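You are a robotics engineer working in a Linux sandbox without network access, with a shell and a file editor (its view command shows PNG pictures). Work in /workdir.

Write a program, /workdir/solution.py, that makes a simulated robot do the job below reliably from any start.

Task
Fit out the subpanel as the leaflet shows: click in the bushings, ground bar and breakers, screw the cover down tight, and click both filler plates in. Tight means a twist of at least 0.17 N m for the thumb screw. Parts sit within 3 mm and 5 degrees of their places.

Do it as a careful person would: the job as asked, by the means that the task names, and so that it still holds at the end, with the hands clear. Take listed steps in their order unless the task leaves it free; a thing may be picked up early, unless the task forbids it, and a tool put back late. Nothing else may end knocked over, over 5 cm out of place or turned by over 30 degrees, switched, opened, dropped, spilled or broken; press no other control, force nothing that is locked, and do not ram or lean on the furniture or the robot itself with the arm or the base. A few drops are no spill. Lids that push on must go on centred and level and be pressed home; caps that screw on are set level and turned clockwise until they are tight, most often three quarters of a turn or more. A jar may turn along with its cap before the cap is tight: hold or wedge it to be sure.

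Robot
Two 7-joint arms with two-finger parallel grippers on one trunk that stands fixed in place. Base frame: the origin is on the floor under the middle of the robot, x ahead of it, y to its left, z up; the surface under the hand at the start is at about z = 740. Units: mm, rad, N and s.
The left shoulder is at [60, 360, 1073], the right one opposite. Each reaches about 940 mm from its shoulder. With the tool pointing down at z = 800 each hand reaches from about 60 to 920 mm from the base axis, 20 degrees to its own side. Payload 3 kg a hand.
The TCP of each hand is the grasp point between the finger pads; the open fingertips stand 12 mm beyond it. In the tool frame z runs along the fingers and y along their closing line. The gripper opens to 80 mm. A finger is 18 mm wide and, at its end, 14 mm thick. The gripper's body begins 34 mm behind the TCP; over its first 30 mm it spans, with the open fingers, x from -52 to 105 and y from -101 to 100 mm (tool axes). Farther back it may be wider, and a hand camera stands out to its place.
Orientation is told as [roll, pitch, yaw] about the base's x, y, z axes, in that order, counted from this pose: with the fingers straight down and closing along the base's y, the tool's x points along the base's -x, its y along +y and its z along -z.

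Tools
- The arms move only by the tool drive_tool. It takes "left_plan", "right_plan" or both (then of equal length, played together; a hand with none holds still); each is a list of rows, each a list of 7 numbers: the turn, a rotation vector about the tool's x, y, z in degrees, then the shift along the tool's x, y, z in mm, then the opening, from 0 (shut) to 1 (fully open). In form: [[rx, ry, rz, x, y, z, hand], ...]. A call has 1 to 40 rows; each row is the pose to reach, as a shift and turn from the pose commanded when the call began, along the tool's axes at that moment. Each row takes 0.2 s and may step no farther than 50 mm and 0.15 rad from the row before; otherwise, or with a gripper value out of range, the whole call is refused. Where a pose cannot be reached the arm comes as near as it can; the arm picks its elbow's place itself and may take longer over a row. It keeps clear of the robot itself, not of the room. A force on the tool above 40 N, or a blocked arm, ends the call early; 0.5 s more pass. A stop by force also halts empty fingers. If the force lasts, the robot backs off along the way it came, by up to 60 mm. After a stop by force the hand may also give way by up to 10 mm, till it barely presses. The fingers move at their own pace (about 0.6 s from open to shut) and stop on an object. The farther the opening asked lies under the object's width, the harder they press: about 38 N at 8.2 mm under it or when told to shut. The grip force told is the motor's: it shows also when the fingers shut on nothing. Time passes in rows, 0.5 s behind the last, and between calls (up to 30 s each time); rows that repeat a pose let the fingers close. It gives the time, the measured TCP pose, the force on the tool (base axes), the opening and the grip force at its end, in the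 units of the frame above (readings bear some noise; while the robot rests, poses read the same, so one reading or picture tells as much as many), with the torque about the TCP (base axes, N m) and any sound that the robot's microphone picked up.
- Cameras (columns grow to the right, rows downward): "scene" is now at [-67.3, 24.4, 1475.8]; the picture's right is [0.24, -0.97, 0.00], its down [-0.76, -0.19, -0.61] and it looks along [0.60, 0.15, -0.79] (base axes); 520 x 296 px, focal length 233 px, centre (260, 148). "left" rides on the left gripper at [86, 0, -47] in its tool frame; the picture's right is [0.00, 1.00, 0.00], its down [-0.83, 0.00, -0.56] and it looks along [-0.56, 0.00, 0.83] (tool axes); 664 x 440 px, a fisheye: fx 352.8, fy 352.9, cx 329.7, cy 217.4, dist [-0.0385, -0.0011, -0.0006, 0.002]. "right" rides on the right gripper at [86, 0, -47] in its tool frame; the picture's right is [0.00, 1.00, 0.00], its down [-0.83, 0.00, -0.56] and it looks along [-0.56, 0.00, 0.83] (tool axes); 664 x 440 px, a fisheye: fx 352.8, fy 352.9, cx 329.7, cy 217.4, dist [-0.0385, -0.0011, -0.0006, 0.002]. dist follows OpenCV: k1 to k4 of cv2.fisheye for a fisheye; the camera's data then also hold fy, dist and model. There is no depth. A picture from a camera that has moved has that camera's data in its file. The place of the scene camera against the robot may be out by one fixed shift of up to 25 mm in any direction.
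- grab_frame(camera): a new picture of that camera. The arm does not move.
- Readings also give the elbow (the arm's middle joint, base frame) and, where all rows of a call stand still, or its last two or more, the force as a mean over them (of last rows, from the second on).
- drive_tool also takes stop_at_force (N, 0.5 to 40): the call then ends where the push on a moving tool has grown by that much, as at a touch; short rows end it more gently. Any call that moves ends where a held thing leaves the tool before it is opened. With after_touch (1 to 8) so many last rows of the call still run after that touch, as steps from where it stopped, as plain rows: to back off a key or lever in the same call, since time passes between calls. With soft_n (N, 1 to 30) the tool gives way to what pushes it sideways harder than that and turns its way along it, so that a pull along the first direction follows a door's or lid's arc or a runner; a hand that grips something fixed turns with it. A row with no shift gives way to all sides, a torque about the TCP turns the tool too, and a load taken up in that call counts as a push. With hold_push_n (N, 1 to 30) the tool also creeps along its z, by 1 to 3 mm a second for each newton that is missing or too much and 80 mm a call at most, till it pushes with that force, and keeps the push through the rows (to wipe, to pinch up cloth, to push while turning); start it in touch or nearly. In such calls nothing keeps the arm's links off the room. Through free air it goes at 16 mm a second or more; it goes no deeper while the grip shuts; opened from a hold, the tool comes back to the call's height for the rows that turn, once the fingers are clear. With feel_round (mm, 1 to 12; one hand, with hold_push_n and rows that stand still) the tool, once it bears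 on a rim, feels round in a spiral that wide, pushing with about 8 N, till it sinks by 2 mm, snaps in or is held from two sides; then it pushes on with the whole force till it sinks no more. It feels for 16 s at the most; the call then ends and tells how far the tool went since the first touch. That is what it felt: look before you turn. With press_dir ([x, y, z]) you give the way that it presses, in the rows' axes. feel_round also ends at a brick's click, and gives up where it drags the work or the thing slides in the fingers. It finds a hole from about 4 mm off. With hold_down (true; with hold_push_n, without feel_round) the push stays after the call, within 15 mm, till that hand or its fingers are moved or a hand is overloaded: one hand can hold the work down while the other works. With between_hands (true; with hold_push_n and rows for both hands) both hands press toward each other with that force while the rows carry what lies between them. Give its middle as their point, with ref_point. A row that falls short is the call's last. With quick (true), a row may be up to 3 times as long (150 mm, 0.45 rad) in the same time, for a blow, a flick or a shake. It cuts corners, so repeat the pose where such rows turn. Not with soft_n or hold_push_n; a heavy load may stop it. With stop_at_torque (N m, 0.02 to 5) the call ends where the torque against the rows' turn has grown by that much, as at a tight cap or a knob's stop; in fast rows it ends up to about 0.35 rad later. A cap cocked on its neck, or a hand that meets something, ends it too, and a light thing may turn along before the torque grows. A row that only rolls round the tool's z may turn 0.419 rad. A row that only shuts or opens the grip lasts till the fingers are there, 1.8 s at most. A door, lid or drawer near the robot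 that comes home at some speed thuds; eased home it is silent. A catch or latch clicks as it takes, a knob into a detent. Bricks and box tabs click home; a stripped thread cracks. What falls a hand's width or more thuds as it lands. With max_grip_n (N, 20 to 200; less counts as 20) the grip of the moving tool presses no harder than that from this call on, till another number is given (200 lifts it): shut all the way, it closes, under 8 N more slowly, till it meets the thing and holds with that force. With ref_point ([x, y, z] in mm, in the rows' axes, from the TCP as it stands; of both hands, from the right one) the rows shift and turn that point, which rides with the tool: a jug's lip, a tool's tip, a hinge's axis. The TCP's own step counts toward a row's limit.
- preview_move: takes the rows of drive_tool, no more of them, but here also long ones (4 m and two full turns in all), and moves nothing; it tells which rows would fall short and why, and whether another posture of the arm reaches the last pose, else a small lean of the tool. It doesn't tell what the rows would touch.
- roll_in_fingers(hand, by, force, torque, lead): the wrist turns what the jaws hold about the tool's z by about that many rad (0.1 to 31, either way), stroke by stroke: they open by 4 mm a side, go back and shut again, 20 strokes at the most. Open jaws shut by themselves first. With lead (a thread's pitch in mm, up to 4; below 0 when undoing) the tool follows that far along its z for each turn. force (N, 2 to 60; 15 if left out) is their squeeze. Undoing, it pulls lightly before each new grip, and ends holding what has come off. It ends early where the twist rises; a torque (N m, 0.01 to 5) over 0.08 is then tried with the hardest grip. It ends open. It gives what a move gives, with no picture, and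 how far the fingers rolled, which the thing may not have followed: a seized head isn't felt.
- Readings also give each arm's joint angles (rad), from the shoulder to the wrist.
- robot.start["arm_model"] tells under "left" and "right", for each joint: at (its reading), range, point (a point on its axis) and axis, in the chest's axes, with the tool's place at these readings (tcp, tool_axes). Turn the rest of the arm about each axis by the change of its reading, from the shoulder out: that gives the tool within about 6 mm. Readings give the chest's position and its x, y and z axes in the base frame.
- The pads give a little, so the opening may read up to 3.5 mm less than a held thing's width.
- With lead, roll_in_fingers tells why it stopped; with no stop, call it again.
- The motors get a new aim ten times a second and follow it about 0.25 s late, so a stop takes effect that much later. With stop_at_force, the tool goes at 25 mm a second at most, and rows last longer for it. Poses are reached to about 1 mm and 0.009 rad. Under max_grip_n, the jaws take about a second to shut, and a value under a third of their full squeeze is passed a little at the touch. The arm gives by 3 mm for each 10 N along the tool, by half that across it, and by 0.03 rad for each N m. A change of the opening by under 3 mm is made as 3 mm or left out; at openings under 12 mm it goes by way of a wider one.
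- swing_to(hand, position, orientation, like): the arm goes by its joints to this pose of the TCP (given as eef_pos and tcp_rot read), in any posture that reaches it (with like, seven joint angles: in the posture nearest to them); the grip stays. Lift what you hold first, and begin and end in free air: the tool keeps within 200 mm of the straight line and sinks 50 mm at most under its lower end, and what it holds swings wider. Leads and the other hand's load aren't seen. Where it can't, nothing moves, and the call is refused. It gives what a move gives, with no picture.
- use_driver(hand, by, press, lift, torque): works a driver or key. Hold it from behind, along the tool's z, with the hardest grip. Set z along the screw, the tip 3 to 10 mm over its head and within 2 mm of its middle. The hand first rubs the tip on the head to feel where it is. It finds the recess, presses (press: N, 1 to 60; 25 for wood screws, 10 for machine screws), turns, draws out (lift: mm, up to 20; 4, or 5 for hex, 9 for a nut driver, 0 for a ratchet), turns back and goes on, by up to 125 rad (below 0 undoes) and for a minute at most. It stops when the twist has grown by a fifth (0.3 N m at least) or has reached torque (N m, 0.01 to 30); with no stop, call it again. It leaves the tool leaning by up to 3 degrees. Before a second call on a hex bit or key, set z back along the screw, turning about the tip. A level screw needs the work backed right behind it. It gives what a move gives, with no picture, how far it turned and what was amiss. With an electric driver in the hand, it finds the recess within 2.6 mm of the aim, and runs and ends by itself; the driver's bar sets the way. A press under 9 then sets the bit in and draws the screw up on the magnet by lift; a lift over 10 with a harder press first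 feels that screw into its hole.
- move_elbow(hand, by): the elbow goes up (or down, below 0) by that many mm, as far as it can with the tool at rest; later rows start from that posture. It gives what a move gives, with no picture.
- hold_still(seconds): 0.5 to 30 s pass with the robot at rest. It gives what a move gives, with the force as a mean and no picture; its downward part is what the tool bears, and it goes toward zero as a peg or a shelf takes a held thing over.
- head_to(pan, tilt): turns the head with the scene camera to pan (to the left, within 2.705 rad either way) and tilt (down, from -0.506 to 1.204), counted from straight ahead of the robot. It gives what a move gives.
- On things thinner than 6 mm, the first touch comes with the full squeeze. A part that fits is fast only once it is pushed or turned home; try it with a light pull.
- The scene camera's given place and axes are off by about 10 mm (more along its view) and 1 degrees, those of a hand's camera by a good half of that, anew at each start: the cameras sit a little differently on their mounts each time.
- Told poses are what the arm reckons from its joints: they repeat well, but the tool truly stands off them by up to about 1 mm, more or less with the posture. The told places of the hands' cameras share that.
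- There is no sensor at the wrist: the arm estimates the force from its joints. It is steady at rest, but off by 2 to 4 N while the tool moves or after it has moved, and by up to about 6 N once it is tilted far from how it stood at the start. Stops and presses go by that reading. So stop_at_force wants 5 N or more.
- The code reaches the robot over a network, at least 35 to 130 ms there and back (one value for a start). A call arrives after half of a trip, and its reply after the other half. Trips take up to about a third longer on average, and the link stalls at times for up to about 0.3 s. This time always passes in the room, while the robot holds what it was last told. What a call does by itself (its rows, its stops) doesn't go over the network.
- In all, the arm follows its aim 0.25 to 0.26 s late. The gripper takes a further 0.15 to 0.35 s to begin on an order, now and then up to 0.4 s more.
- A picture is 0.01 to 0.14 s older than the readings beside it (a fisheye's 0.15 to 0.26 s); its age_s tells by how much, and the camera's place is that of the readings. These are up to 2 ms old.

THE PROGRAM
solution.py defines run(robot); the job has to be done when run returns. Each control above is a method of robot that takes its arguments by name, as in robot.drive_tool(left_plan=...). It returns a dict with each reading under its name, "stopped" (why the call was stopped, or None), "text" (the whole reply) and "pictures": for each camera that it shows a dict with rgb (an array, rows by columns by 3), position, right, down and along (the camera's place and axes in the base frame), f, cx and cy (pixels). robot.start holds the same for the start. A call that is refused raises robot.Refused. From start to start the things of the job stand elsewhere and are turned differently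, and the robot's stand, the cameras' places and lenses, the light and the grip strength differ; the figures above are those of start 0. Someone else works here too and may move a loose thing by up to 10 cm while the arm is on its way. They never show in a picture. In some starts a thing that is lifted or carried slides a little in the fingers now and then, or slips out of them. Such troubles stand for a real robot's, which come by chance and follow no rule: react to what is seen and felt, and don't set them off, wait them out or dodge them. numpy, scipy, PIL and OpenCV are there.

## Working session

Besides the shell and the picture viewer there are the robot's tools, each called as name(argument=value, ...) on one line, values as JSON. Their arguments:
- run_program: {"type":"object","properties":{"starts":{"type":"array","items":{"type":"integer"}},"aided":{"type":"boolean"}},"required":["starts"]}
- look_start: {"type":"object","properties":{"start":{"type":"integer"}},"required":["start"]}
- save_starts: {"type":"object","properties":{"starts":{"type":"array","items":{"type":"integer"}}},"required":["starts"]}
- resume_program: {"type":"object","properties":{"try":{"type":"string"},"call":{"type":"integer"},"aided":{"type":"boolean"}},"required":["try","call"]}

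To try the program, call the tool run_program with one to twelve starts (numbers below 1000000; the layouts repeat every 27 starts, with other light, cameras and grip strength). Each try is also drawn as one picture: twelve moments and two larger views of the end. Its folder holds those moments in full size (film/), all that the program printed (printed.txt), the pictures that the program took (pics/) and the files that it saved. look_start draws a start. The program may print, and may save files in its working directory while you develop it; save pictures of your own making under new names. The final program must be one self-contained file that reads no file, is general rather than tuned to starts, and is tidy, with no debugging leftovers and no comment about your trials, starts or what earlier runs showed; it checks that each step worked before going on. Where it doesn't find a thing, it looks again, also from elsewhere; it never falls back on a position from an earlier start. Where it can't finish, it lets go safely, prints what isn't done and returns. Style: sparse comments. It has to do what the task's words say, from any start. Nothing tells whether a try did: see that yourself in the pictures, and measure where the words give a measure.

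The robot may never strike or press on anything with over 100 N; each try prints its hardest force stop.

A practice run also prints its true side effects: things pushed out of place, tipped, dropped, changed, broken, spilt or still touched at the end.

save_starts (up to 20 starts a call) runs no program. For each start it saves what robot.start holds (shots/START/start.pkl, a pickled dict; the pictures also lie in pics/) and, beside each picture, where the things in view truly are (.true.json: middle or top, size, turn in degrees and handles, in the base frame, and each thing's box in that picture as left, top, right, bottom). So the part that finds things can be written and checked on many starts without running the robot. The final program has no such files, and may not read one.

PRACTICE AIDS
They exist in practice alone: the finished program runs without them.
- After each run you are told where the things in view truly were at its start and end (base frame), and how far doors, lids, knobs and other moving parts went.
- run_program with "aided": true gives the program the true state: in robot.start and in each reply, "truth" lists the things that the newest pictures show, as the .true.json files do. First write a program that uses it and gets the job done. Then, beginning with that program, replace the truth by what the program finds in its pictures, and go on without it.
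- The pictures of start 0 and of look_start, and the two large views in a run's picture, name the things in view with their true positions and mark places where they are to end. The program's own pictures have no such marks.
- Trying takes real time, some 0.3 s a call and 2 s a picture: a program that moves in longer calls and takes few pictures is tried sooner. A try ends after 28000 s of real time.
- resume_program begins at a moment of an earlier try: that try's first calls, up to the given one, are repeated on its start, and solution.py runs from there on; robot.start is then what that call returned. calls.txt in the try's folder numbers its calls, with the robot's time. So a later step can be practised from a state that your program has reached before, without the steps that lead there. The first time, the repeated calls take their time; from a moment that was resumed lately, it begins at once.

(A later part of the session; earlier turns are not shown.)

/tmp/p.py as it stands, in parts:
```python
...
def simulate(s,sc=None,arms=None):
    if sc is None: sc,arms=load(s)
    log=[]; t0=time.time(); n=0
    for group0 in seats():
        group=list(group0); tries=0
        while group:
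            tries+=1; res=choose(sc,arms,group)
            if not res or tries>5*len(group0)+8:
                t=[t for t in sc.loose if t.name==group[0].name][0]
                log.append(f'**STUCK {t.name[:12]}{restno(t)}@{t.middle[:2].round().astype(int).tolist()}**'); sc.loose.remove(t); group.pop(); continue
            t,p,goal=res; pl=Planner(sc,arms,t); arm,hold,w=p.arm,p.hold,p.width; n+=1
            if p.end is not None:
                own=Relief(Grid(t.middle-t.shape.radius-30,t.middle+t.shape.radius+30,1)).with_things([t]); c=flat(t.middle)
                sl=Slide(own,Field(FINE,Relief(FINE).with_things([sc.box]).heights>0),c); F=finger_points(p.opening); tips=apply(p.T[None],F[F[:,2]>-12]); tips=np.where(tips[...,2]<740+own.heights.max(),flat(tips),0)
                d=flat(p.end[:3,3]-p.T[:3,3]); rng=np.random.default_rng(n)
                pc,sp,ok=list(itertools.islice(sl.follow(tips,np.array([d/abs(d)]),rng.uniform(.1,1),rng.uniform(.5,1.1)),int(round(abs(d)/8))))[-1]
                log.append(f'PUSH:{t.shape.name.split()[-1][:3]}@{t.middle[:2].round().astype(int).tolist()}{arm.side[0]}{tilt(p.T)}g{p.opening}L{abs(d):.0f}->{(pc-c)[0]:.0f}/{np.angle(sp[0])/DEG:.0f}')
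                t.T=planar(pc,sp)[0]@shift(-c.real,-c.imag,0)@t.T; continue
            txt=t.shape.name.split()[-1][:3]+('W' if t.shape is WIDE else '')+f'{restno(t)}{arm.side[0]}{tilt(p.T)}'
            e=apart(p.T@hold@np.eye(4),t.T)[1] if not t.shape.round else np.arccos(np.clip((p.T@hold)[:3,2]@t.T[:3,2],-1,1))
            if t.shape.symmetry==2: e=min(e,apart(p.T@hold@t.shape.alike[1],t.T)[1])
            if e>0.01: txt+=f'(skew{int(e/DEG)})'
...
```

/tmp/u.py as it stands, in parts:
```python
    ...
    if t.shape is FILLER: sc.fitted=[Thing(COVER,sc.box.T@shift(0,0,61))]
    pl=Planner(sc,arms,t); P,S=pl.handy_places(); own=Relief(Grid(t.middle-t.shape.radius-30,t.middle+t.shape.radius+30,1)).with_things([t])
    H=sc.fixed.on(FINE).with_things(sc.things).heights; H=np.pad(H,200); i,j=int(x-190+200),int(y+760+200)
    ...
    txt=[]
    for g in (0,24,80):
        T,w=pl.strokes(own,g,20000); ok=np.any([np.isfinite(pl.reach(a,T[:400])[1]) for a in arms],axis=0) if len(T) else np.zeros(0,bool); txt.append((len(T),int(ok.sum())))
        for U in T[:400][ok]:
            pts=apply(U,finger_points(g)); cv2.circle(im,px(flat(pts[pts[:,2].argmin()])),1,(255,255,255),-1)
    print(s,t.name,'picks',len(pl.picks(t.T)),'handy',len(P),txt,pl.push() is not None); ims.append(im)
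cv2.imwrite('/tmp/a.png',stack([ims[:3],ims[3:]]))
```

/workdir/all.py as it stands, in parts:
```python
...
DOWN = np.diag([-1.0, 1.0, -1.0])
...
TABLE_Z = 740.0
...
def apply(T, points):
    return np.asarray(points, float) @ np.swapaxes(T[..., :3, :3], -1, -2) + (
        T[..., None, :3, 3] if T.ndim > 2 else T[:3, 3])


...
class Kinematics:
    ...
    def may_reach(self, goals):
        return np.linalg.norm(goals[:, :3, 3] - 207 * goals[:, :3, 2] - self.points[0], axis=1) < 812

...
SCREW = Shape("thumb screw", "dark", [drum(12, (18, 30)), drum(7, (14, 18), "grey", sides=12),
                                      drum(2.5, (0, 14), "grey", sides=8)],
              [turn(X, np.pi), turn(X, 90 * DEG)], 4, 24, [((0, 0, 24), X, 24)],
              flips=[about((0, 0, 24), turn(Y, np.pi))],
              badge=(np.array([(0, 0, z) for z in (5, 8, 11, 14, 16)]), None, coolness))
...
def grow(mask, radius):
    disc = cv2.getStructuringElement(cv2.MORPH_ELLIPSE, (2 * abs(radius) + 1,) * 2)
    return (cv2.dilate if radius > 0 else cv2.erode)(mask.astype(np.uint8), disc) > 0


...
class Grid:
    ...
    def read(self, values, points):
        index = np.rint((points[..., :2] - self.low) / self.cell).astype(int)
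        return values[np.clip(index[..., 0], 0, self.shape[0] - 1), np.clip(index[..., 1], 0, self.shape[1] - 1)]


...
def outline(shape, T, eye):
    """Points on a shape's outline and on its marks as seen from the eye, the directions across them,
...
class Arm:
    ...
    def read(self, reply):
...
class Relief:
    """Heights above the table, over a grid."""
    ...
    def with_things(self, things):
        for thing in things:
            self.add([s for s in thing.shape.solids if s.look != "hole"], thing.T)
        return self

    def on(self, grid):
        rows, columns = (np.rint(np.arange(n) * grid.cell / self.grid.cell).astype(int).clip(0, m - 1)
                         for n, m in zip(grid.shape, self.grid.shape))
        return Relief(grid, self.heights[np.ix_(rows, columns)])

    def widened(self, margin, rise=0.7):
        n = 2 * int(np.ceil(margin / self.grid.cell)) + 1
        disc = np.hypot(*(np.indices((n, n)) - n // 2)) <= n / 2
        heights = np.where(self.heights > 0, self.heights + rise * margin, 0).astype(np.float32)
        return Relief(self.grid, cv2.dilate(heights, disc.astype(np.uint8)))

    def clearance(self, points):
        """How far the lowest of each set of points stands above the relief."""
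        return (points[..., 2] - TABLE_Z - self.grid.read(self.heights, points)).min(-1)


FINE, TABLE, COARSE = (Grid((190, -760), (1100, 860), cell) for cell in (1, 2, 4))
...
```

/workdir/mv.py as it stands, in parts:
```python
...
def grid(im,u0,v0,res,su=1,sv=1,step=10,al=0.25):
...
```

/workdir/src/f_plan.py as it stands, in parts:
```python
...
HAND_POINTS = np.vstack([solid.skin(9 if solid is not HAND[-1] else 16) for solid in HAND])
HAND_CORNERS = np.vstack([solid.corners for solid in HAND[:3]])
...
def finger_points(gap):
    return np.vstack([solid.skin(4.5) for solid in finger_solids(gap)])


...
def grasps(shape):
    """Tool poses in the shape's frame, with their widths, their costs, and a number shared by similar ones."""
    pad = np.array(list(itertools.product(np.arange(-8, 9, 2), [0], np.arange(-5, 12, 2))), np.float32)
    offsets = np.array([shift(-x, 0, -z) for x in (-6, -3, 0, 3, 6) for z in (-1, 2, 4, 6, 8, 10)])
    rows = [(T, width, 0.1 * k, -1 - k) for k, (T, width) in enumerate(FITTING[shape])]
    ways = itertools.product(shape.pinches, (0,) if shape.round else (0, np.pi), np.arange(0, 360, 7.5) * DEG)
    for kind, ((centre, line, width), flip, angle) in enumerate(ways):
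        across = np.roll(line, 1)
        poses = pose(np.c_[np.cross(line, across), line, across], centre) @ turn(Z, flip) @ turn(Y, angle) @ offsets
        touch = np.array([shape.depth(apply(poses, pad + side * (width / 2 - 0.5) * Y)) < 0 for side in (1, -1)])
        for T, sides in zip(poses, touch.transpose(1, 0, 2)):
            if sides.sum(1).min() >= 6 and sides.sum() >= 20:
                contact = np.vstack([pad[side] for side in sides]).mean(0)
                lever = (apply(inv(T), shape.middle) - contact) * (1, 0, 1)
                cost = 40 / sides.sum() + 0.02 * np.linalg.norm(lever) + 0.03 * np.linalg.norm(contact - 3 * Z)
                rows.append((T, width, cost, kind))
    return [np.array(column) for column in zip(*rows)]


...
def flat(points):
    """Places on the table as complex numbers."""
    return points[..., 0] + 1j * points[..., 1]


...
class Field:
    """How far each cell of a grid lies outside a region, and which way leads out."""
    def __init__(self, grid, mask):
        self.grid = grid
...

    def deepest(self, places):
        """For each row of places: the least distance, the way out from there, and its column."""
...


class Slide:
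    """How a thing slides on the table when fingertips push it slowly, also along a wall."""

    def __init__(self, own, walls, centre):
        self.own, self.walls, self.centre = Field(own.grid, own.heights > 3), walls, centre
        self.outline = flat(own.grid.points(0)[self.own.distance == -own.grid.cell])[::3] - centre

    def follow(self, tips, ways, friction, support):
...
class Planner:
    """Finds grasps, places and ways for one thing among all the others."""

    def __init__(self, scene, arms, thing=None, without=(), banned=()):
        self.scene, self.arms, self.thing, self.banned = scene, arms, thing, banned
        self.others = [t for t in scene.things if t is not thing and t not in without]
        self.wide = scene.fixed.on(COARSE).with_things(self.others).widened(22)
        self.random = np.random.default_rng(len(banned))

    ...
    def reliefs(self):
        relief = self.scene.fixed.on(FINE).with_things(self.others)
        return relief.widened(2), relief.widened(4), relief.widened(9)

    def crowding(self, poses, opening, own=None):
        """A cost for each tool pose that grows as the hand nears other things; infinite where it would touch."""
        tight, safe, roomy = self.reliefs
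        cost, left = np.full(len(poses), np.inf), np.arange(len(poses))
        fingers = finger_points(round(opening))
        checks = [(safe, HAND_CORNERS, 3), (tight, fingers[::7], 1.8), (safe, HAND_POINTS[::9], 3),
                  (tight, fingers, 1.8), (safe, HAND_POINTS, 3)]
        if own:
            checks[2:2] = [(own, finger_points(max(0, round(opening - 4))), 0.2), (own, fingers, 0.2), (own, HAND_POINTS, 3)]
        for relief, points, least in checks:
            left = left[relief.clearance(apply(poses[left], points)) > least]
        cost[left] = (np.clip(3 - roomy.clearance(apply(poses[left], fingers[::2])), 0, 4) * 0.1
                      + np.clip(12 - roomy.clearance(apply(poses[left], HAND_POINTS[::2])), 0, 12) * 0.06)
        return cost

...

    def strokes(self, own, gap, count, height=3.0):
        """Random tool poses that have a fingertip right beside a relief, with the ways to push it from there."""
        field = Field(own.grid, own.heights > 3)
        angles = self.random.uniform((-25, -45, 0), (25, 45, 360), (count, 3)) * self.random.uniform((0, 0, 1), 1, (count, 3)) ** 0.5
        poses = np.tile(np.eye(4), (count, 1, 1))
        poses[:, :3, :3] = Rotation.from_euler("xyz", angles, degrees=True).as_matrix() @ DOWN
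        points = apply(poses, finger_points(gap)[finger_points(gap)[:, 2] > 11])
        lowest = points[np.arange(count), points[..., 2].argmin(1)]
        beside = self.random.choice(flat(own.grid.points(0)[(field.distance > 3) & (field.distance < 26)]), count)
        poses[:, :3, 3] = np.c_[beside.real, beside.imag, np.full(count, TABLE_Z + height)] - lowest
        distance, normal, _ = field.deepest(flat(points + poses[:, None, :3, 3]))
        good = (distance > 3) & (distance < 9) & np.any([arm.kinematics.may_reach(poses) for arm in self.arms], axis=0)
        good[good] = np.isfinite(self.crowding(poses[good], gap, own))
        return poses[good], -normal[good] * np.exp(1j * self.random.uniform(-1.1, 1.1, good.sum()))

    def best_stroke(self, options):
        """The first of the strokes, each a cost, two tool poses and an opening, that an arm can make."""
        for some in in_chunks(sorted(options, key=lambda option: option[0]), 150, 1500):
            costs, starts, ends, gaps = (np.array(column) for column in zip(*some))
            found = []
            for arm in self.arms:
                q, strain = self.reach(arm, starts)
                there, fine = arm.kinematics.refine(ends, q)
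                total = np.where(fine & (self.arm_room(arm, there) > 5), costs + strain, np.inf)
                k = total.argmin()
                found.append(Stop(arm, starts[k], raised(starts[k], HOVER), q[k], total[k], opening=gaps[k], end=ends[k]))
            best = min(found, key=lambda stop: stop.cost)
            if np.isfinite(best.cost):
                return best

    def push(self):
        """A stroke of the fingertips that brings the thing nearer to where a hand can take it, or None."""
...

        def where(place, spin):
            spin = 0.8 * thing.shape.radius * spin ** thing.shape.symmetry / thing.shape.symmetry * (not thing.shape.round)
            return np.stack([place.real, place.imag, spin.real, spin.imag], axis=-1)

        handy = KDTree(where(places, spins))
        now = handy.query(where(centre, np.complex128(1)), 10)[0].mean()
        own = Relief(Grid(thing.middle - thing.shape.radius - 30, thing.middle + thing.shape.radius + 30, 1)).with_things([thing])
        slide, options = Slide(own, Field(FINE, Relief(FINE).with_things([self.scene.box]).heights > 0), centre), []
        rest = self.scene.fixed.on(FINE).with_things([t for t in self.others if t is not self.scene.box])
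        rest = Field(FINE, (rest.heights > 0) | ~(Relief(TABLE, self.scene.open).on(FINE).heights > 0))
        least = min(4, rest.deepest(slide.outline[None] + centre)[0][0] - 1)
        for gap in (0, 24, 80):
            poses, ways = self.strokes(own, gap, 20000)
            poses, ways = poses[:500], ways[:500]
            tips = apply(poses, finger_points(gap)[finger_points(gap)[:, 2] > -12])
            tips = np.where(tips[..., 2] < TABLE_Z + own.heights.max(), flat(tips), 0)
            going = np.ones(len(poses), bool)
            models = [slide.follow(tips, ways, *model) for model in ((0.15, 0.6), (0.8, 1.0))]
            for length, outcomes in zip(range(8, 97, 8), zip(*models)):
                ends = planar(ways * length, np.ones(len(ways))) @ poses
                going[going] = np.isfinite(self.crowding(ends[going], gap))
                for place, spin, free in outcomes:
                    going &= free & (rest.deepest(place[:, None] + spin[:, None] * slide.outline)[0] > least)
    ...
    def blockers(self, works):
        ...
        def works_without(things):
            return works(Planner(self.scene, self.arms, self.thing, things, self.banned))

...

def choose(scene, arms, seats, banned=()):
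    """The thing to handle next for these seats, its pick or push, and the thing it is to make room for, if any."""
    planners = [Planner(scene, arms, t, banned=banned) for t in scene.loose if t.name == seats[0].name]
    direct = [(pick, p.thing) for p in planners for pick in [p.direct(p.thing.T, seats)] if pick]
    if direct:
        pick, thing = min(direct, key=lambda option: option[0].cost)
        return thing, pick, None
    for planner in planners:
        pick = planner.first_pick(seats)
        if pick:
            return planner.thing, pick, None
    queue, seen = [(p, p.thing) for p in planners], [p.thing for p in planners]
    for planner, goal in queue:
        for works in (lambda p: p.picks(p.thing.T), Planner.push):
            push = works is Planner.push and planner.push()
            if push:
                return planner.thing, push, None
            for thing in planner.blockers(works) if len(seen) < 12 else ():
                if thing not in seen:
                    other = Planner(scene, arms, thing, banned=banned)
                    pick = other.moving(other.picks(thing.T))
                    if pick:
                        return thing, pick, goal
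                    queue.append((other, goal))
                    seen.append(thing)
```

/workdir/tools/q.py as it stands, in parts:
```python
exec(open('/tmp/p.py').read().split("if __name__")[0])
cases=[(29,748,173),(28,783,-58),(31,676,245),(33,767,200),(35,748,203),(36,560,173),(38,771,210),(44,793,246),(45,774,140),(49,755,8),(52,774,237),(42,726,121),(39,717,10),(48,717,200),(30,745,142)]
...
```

View /tmp/a.png

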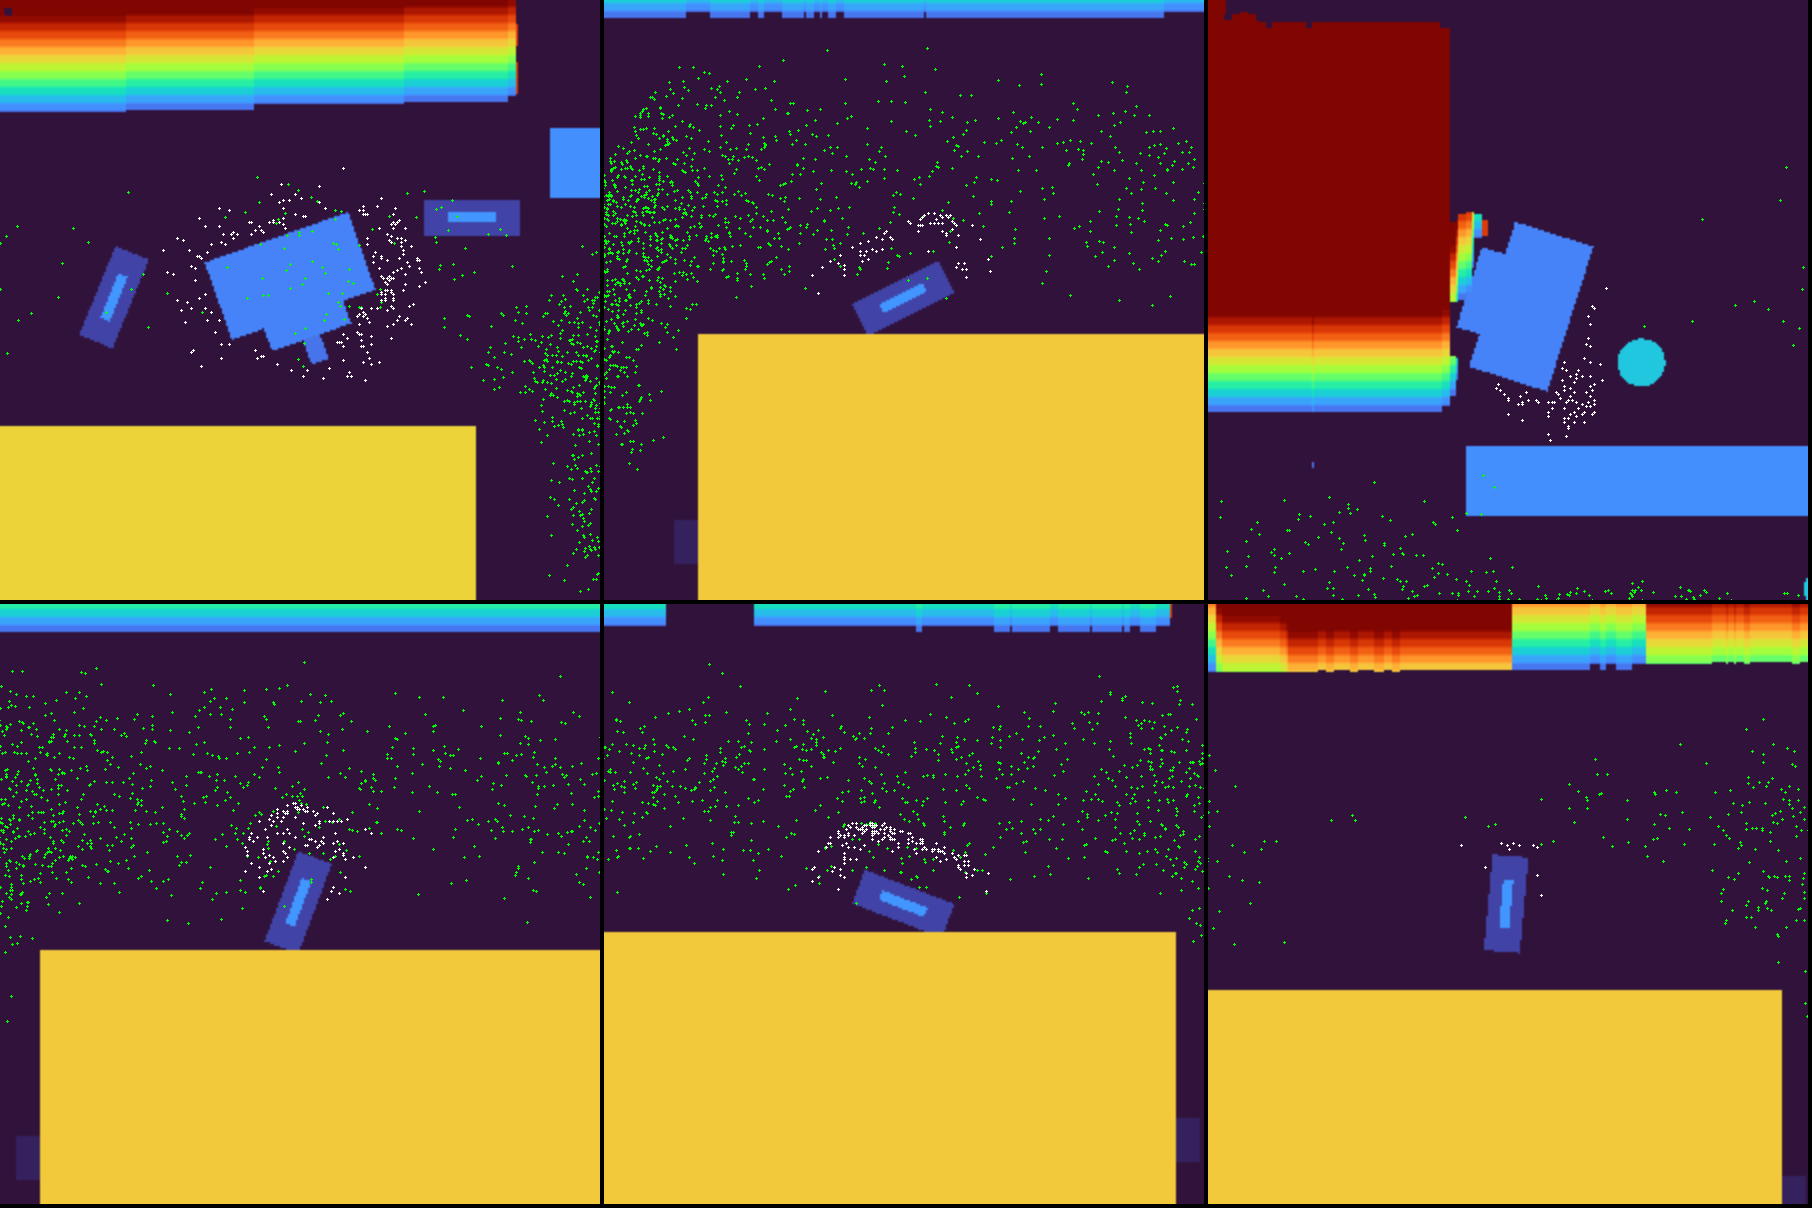

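```bash
cd /workdir; export OMP_NUM_THREADS=1 OPENBLAS_NUM_THREADS=1; python - <<'E'
p='/workdir/src/f_plan.py'; s=open(p).read()
s=s.replace("for z in (-1, 2, 4, 6, 8, 10)])","for z in (-1, 2, 4, 6, 8, 10, 12.5)])")
s=s.replace('''    def __init__(self, scene, arms, thing=None, without=(), banned=()):
        self.scene, self.arms, self.thing, self.banned = scene, arms, thing, banned
''','''    def __init__(self, scene, arms, thing=None, without=(), banned=(), margin=1.0):
        self.scene, self.arms, self.thing, self.banned, self.margin = scene, arms, thing, banned, margin
''')
s=s.replace("return relief.widened(2), relief.widened(4), relief.widened(9)","return relief.widened(2 * self.margin), relief.widened(4 * self.margin), relief.widened(9)")
s=s.replace('''        checks = [(safe, HAND_CORNERS, 3), (tight, fingers[::7], 1.8), (safe, HAND_POINTS[::9], 3),
                  (tight, fingers, 1.8), (safe, HAND_POINTS, 3)]
''','''        checks = [(safe, HAND_CORNERS, 3), (tight, fingers[::7], 1.8), (safe, HAND_POINTS[::9], 3),
                  (tight, fingers, 1.8), (safe, HAND_POINTS, 3)]
''')
s=s.replace("left = left[relief.clearance(apply(poses[left], points)) > least]","left = left[relief.clearance(apply(poses[left], points)) > least * self.margin]")
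a=s.index("    def strokes(self"); b=s.index("    def best_stroke(")
s=s[:a]+'''    def strokes(self, own, gap, height, count=400):
        """Random tool poses that have a fingertip right beside a relief, with the ways to push it from there."""
        field, tips = Field(own.grid, own.heights > height), finger_points(gap)[finger_points(gap)[:, 2] > 11]
        beside = self.random.choice(own.grid.points(0)[(field.distance > 3) & (field.distance < 26)], 15000)
        angles = self.random.normal(0, (10, 20, 360), (len(beside), 3))
        drawn, kept = np.c_[beside[:, :2], angles], np.zeros((0, 5))

        def poses_of(rows):
            poses = np.tile(np.eye(4), (len(rows), 1, 1))
            poses[:, :3, :3] = Rotation.from_euler("xyz", rows[:, 2:], degrees=True).as_matrix() @ DOWN
            points = apply(poses, tips)
            poses[:, :3, 3] = np.insert(rows[:, :2], 2, TABLE_Z + height, axis=1) - points[range(len(rows)), points[..., 2].argmin(1)]
            return poses, *field.deepest(flat(apply(poses, tips)))[:2]

        for _ in range(3):
            poses, distance, _ = poses_of(drawn)
            good = (distance > 2.5) & (distance < 9) & np.any([arm.kinematics.may_reach(poses) for arm in self.arms], axis=0)
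            good[good] = np.isfinite(self.crowding(poses[good], gap, own))
            kept = np.vstack([kept, drawn[good]])
            if not 0 < len(kept) < count:
                break
            drawn = self.random.choice(kept, 4000) + self.random.normal(0, (8, 8, 4, 5, 8), (4000, 5))
        if not len(kept):
            return np.zeros((0, 4, 4)), np.zeros(0)
        poses, _, normal = poses_of(self.random.choice(kept, count))
        return poses, -normal * np.exp(1j * self.random.uniform(-1.2, 1.2, count))

'''+s[b:]
a=s.index("        slide, options = Slide("); b=s.index("            tips = apply(poses, finger_points(gap)")
s=s[:a]+'''        walls = Field(FINE, self.scene.fixed.on(FINE).with_things([self.scene.box]).heights > 0)
        rest = Field(FINE, Relief(FINE).with_things([t for t in self.others if t in self.scene.loose]).heights > 0)
        options = []
        for gap, height in itertools.product((0, 24, 80), (3, 10.5) if thing.shape is not SCREW else (3,)):
            if height > own.heights.max() - 5:
                continue
            slide = Slide(own, height, walls, centre)
            least = min(2, rest.deepest(slide.outline[None] + centre)[0][0] - 1)
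            poses, ways = self.strokes(own, gap, height)
'''+s[b:]
s=s.replace('''    def __init__(self, own, walls, centre):
        self.own, self.walls, self.centre = Field(own.grid, own.heights > 3), walls, centre
        self.outline = flat(own.grid.points(0)[self.own.distance == -own.grid.cell])[::3] - centre
''','''    def __init__(self, own, height, walls, centre):
        self.own, self.walls, self.centre = Field(own.grid, own.heights > height), walls, centre
        self.outline = flat(own.grid.points(0)[(own.heights > 0) & ~grow(own.heights > 0, -1)])[::3] - centre
''')
s=s.replace("Planner(self.scene, self.arms, self.thing, things, self.banned))","Planner(self.scene, self.arms, self.thing, things, self.banned, self.margin))")
s=s.replace("def choose(scene, arms, seats, banned=()):","def choose(scene, arms, seats, banned=(), margin=1.0):")
s=s.replace("Planner(scene, arms, t, banned=banned) for t","Planner(scene, arms, t, (), banned, margin) for t").replace("Planner(scene, arms, thing, banned=banned)","Planner(scene, arms, thing, (), banned, margin)")
open(p,'w').write(s)
s=open('/tmp/p.py').read()
s=s.replace("res=choose(sc,arms,group)\n","res=choose(sc,arms,group)\n            if not res: res=choose(sc,arms,group,margin=0.4); log.append('TIGHT')\n").replace("Slide(own,Field(FINE,Relief(FINE)","Slide(own,apply(p.T,finger_points(p.opening))[:,2].min()-740,Field(FINE,sc.fixed.on(FINE)")
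open('/tmp/p.py','w').write(s)
s=open('/tmp/u.py').read()
s=s.replace("pl=Planner(sc,arms,t);","pl=Planner(sc,arms,t,margin=float(sys.argv[1])); t0=time.time();").replace("for g in (0,24,80):","for g,h in itertools.product((0,80),(3,10.5)):").replace("pl.strokes(own,g,20000)","pl.strokes(own,g,h)").replace("pl.push() is not None)","pl.push() is not None,round(time.time()-t0))")
open('/tmp/u.py','w').write(s)
E
python /tmp/u.py 1 > /tmp/o1.txt 2>&1 & sleep 5; python /tmp/u.py 0.4; wait; cat /tmp/o1.txt
```

```text
29 yellow breaker picks 0 handy 1420 [(400, 357), (400, 347), (400, 371), (400, 364)] True 14
36 filler plate picks 0 handy 1391 [(400, 330), (400, 331), (400, 341), (400, 361)] True 11
39 yellow breaker picks 0 handy 1251 [(400, 369), (400, 351), (400, 355), (400, 354)] True 9
41 filler plate picks 0 handy 1358 [(400, 348), (400, 340), (400, 364), (400, 370)] True 9
27 filler plate picks 0 handy 1346 [(400, 334), (400, 358), (400, 370), (400, 379)] True 10
46 filler plate picks 0 handy 476 [(400, 299), (400, 311), (400, 324), (400, 310)] True 11
29 yellow breaker picks 0 handy 1007 [(400, 353), (400, 375), (400, 368), (400, 353)] True 13
36 filler plate picks 0 handy 1393 [(400, 320), (400, 323), (400, 311), (400, 361)] True 11
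39 yellow breaker picks 0 handy 837 [(400, 352), (400, 355), (400, 361), (400, 349)] True 10
41 filler plate picks 0 handy 1273 [(400, 345), (400, 336), (400, 357), (400, 371)] True 10
27 filler plate picks 0 handy 1098 [(400, 327), (400, 315), (400, 363), (400, 374)] True 12
46 filler plate picks 0 handy 308 [(400, 182), (400, 257), (400, 273), (400, 260)] True 10
```

```bash
cd /workdir; export OMP_NUM_THREADS=1 OPENBLAS_NUM_THREADS=1; (python /tmp/p.py 27 29 36 39 41 46 43 > /tmp/o1.txt 2>&1 &  python /tmp/p.py 31 42 45 48 49 52 33 > /tmp/o2.txt 2>&1; wait); cat /tmp/o1.txt /tmp/o2.txt
```

```text
27 63 s 35 picks bus0r0>0:0 bar2l7>pass>0:0 PUSH:pla@[709, 252]l23g80L56->8-25j/-46 PUSH:pla@[717, 226]l29g24L72->15+65j/-13 pla0l14>0:14
29 79 s 37 picks bus0r7>0:7 PUSH:bar@[748, 173]l9g24L80->-0+36j/49 bar1l14>pass>0:0 pla0r7>AWAY:7 PUSH:bre@[754, -41]r18g0L96->25-88j/24 scr1r0>pass>in0 pla0l7>0:7
36 41 s 36 picks PUSH:bar@[560, 173]l26g0L96->-89+18j/-10 bar1r0>pass>0:0 pla0l15>0:15 PUSH:pla@[712, 41]l15g80L56->12+44j/42 PUSH:pla@[725, 85]l14g80L96->-13+88j/25 pla0l14>0:14
39 72 s 39 picks PUSH:bar@[717, 10]l9g80L96->9+87j/15 PUSH:bar@[726, 97]l15g80L80->42+49j/39 bar2l0>pass>0:0 PUSH:bre@[909, -187]r21g80L16->1-21j/14 scr0r14>AWAY:15 PUSH:bre@[910, -208]r20g80L32->-1-12j/36 pla0l22>0:22 pla0l22>0:22
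41 52 s 40 picks bus0r14>0:15 scr0r7>AWAY:7 bus0r37>0:37 bar2r0>pass>0:0 PUSH:bre@[755, -39]r20g24L24->16-3j/-7 PUSH:pla@[717, 64]l23g0L24->13+16j/9 pla0l14>0:14
46 56 s 36 picks bus0r30>0:29 bre1r0>AWAY:0 scr1r0>pass>in0 PUSH:pla@[843, -86]r27g24L88->-36-63j/-68 pla0r7>0:7 TIGHT PUSH:pla@[788, 4]l29g80L24->7-16j/6 TIGHT PUSH:pla@[795, -11]r20g24L80->-5-74j/-9 pla0r7>0:7
43 40 s 33 picks bar1l15>pass>0:0 pla0l22>0:22 PUSH:pla@[714, -64]r22g80L88->-14-80j/-45 pla0r22>0:22
31 57 s 37 picks PUSH:bar@[676, 245]l11g0L32->25-7j/1 bar2l0>pass>0:0 PUSH:bre@[869, -237]r17g80L96->21-82j/34 pla0l0>0:0 pla0r0>0:0
42 48 s 36 picks bus0r14>0:14 bus0r14>0:14 PUSH:bar@[726, 121]l12g0L96->16+62j/32 bar1l15>pass>0:0 pla0l22>0:22 PUSH:pla@[721, -13]r13g80L80->23-28j/-4 pla0r15>0:15
45 47 s 37 picks bus0r7>0:7 PUSH:bar@[774, 140]l19g0L64->-9+52j/17 PUSH:bar@[765, 192]l9g80L48->36+26j/6 bar2l7>pass>0:0 scr1r0>pass>in0 pla0l22>0:22 PUSH:pla@[729, -31]r12g80L64->-2-48j/41 pla0r14>0:14
48 34 s 36 picks PUSH:bar@[717, 200]l12g0L80->39+26j/40 bar1l14>pass>0:0 PUSH:scr@[892, -77]r31g80L48->10-37j/-3 scr2r37>0:37 pla0l7>0:7 pla0l22>0:22
49 45 s 38 picks bus0r7>0:7 PUSH:bar@[755, 8]l17g80L96->-16-80j/-31 PUSH:bar@[738, -72]r14g80L48->41-20j/-8 bar1r0>1:0 bar1r0>pass>0:0 PUSH:bre@[891, -250]r12g80L64->21+29j/-38 pla0l14>0:14
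52 44 s 37 picks bus0r22>0:22 bus0l7>0:7 PUSH:bar@[774, 237]l17g0L88->-33+37j/-36 bar1l7>pass>0:0 pla0l7>0:7 PUSH:pla@[705, 102]l25g0L88->23+42j/35 PUSH:pla@[727, 144]l11g80L32->28+9j/-18
33 34 s 35 picks bus0r15>0:15 bus0r14>0:14 PUSH:bar@[767, 200]l15g0L32->-15+1j/-7 bar1l7>pass>0:0 PUSH:pla@[759, 88]l10g0L48->24+38j/-17 pla0l15>0:14
```

```bash
cd /workdir; grep -h -E "install|touch|press|roll|twist" runs/023_start6[47]/printed.txt runs/023_start70/printed.txt runs/022*/printed.txt | grep -A2 -E "hole|clips|corner" | grep -v -E "install|^--" | awk '{$1="";print}' | cut -c1-110 | head -50; cat exps/cover.py | head -50
```

```text
 touch 0.8 [-90.9 71.4 40.3]
 press True [-91.2 72. 39.3]
 touch 0.8 [89.9 71.9 40.3]
 press True [89.9 72.7 39.2]
 touch 0.7 [29.6 72.2 40.2]
 press True [29.6 72.4 39.2]
 touch 0.8 [-30.8 71.2 40.3]
 press True [-30.9 72. 39.1]
 touch 0.4 [ 0.4 -72.2 39.4]
 press True [ 0.4 -71.8 39.4]
 touch 1.4 [29.5 71.2 40.9]
 press True [29.7 71.7 39.8]
 touch 1.2 [89.2 72.6 40.7]
 press True [89.5 72.6 39.6]
 touch 0.9 [-89.6 71.2 40.4]
 press True [-90.3 72.1 39.3]
 touch 1.0 [-29.9 71.7 40.5]
 press True [-31.1 72.9 39.6]
 touch 1.6 [ 1. -72.4 40.6]
 press True [ 1.4 -72.1 39.5]
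 roll None [143.1 -82.4 93.9]
 roll None [143. -82.7 92.4]
 roll None [143.9 83.4 93.7]
 roll None [142.4 83.3 90.9]
 press True [89. 0.3 85.6]
 touch 1.1 [-90.3 70.9 40.6]
 press True [-90.6 71.9 39.6]
 touch 1.2 [-30.3 71. 40.7]
 press True [-30.4 71.3 39.6]
 touch 1.3 [89.8 70.6 40.8]
 press True [89.6 71.6 39.6]
 touch 1.0 [30.7 71.2 40.5]
 press True [30.4 71.5 39.6]
 touch 1.5 [ -0.5 -73.1 40.5]
 press True [ -0.7 -71.6 39.5]
 roll None [-143.6 -83.5 93.9]
 roll None [-142.7 -83.2 90.2]
 roll None [143.1 82.9 93.7]
 roll None [143.2 83. 91.5]
 roll None [142.4 -82.9 93. ]
 roll None [142.8 -83.2 91. ]
 press True [85.9 -0.4 85.7]
 press False [89.7 71. 33.9]
 touch 0.4 [90.1 70.3 39.9]
 press True [29.9 70.2 33.9]
 press True [-29.9 70.9 34.5]
 press False [-90.1 70.4 34.8]
 touch 0.3 [-90.2 70.1 39.8]
 touch -0.2 [ 0. -73.5 38.8]
 press True [ 0. -72.7 38.8]

def where(arm, goal, box, point):
    """offset of a part's point from where the goal has it, box axes; rotation"""
    d = box[:3, :3].T @ (apply(arm.T, point) - apply(goal, point))
    return d, box[:3, :3].T @ rotvec(arm.T @ inv(goal)) / DEG
def show(tag, arm, goal, box, point):
    d, r = where(arm, goal, box, point)
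    print(f'[{STATE["calls"]}]', tag, d, r, 'F', box[:3, :3].T @ arm.force, round(arm.gap, 1), (arm.stopped or '')[:70])
def take(job):
    group = job.groups[0]; thing, stop, _ = choose(job.scene, job.arms, group); arm = stop.arm
    while not job.pick(thing, stop):
        thing, stop, _ = choose(job.scene, job.arms, group); arm = stop.arm
    seat = job.planner().to_seat(arm, arm.hold, arm.width, group)
    job.travel(arm, seat.before, seat.q)
    return arm, thing, seat
def felt(): return ' '.join(l for l in STATE['text'].splitlines() if 'feel' in l or 'felt' in l or 'touch' in l)[:200]
def breaker(job):
    arm, thing, seat = take(job); box, goal = job.scene.box.T, seat.T; P = arm.hold[:3, 3]
    off = lambda x, y: shift(box[:3, :2] @ (x, y)) @ goal
    arm.settle(raised(off(3, 0), 72)); arm.lower(raised(off(3, 0), 20))
    for x, y in [(3, 0), (2.2, 0), (1.5, 0), (0.8, 0), (0, 0), (-0.6, 0), (0.5, -2.2), (0.5, -1.5), (0.5, -0.8), (0.5, 0.8), (0.5, 1.5), (0.5, 2.2)]:
        arm.settle(raised(off(x, y), 20)); show(f'at {x} {y}', arm, goal, box, P); arm.feel(24, 7); show('    feel', arm, goal, box, P); arm.rise(20 - where(arm, goal, box, P)[0][2] + 6, 5)
    for x, y in [(2.5, 0), (2, 2), (2, -2), (0.5, 2.2), (0.5, -2.2), (3, 1)]:
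        arm.settle(raised(off(x, y), 20)); arm.feel(24, 7); show(f'at {x} {y}', arm, goal, box, P); t = STATE['time']
        arm.send([np.eye(4)] * 2, hold_push_n=9, feel_round=3); show(f'    round {STATE["time"] - t:.0f}s', arm, goal, box, P); pass
        if arm.clicked: break
        arm.rise(20 - where(arm, goal, box, P)[0][2] + 6, 5)
def cover(job):
    arm, thing, seat = take(job); box, goal = job.scene.box.T, seat.T; P = arm.hold[:3, 3]
    off = lambda x, y, a=0: shift(box[:3, :2] @ (x, y)) @ about(box[:3, 3], turn(Z, a * DEG)) @ goal
    h = lambda: where(arm, goal, box, P)[0][2]
    arm.settle(raised(off(-1, 0), 90)); arm.lower(raised(off(-1, 0), 22)); arm.settle(raised(off(-1, 0), 16)); show('hover', arm, goal, box, P)
    arm.feel(20, 7); show('feel', arm, goal, box, P)
    for _ in range(4):
        if h() < 2: break
        t = STATE['time']; arm.send([np.eye(4)] * 2, hold_push_n=9, feel_round=3); show(f'    round {STATE["time"] - t:.0f}s', arm, goal, box, P); pass
    if h() > 2: return
    arm.set_fingers(20); arm.set_fingers(0); arm.rise(3.5, 2); show('in', arm, goal, box, P); here = arm.T.copy(); ends = []
    for d in ((1, 0), (-1, 0), (0, 1), (0, -1)):
        arm.go(shift(box[:3, :2] @ d * 5) @ here, 0.3, stop_at_force=8); show(f'side {d}', arm, goal, box, P); arm.settle(here)
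    for a in (1.5, -1.5):
        arm.send([turn(Z, a * DEG * k / 10) for k in range(1, 11)], stop_at_torque=0.5); show(f'yaw {a}', arm, goal, box, P); arm.settle(here)
    goal = raised(here, -2.5); rng = np.random.default_rng(0)
    for n in range(10):
        x, y, a = rng.uniform(-1, 1, 3) * (2, 2, 0.4)
        arm.rise(24 - h(), 4); arm.settle(raised(off(x, y, a), 16)); arm.feel(20, 7); show(f'trial {x:.1f} {y:.1f} {a:.2f}', arm, goal, box, P)
        for _ in range(3):
            if h() < 2: break
            t = STATE['time']; arm.send([np.eye(4)] * 2, hold_push_n=9, feel_round=3); show(f'    round {STATE["time"] - t:.0f}s', arm, goal, box, P); pass
        if h() < 2: arm.set_fingers(20); arm.settle(goal); arm.set_fingers(0)
```

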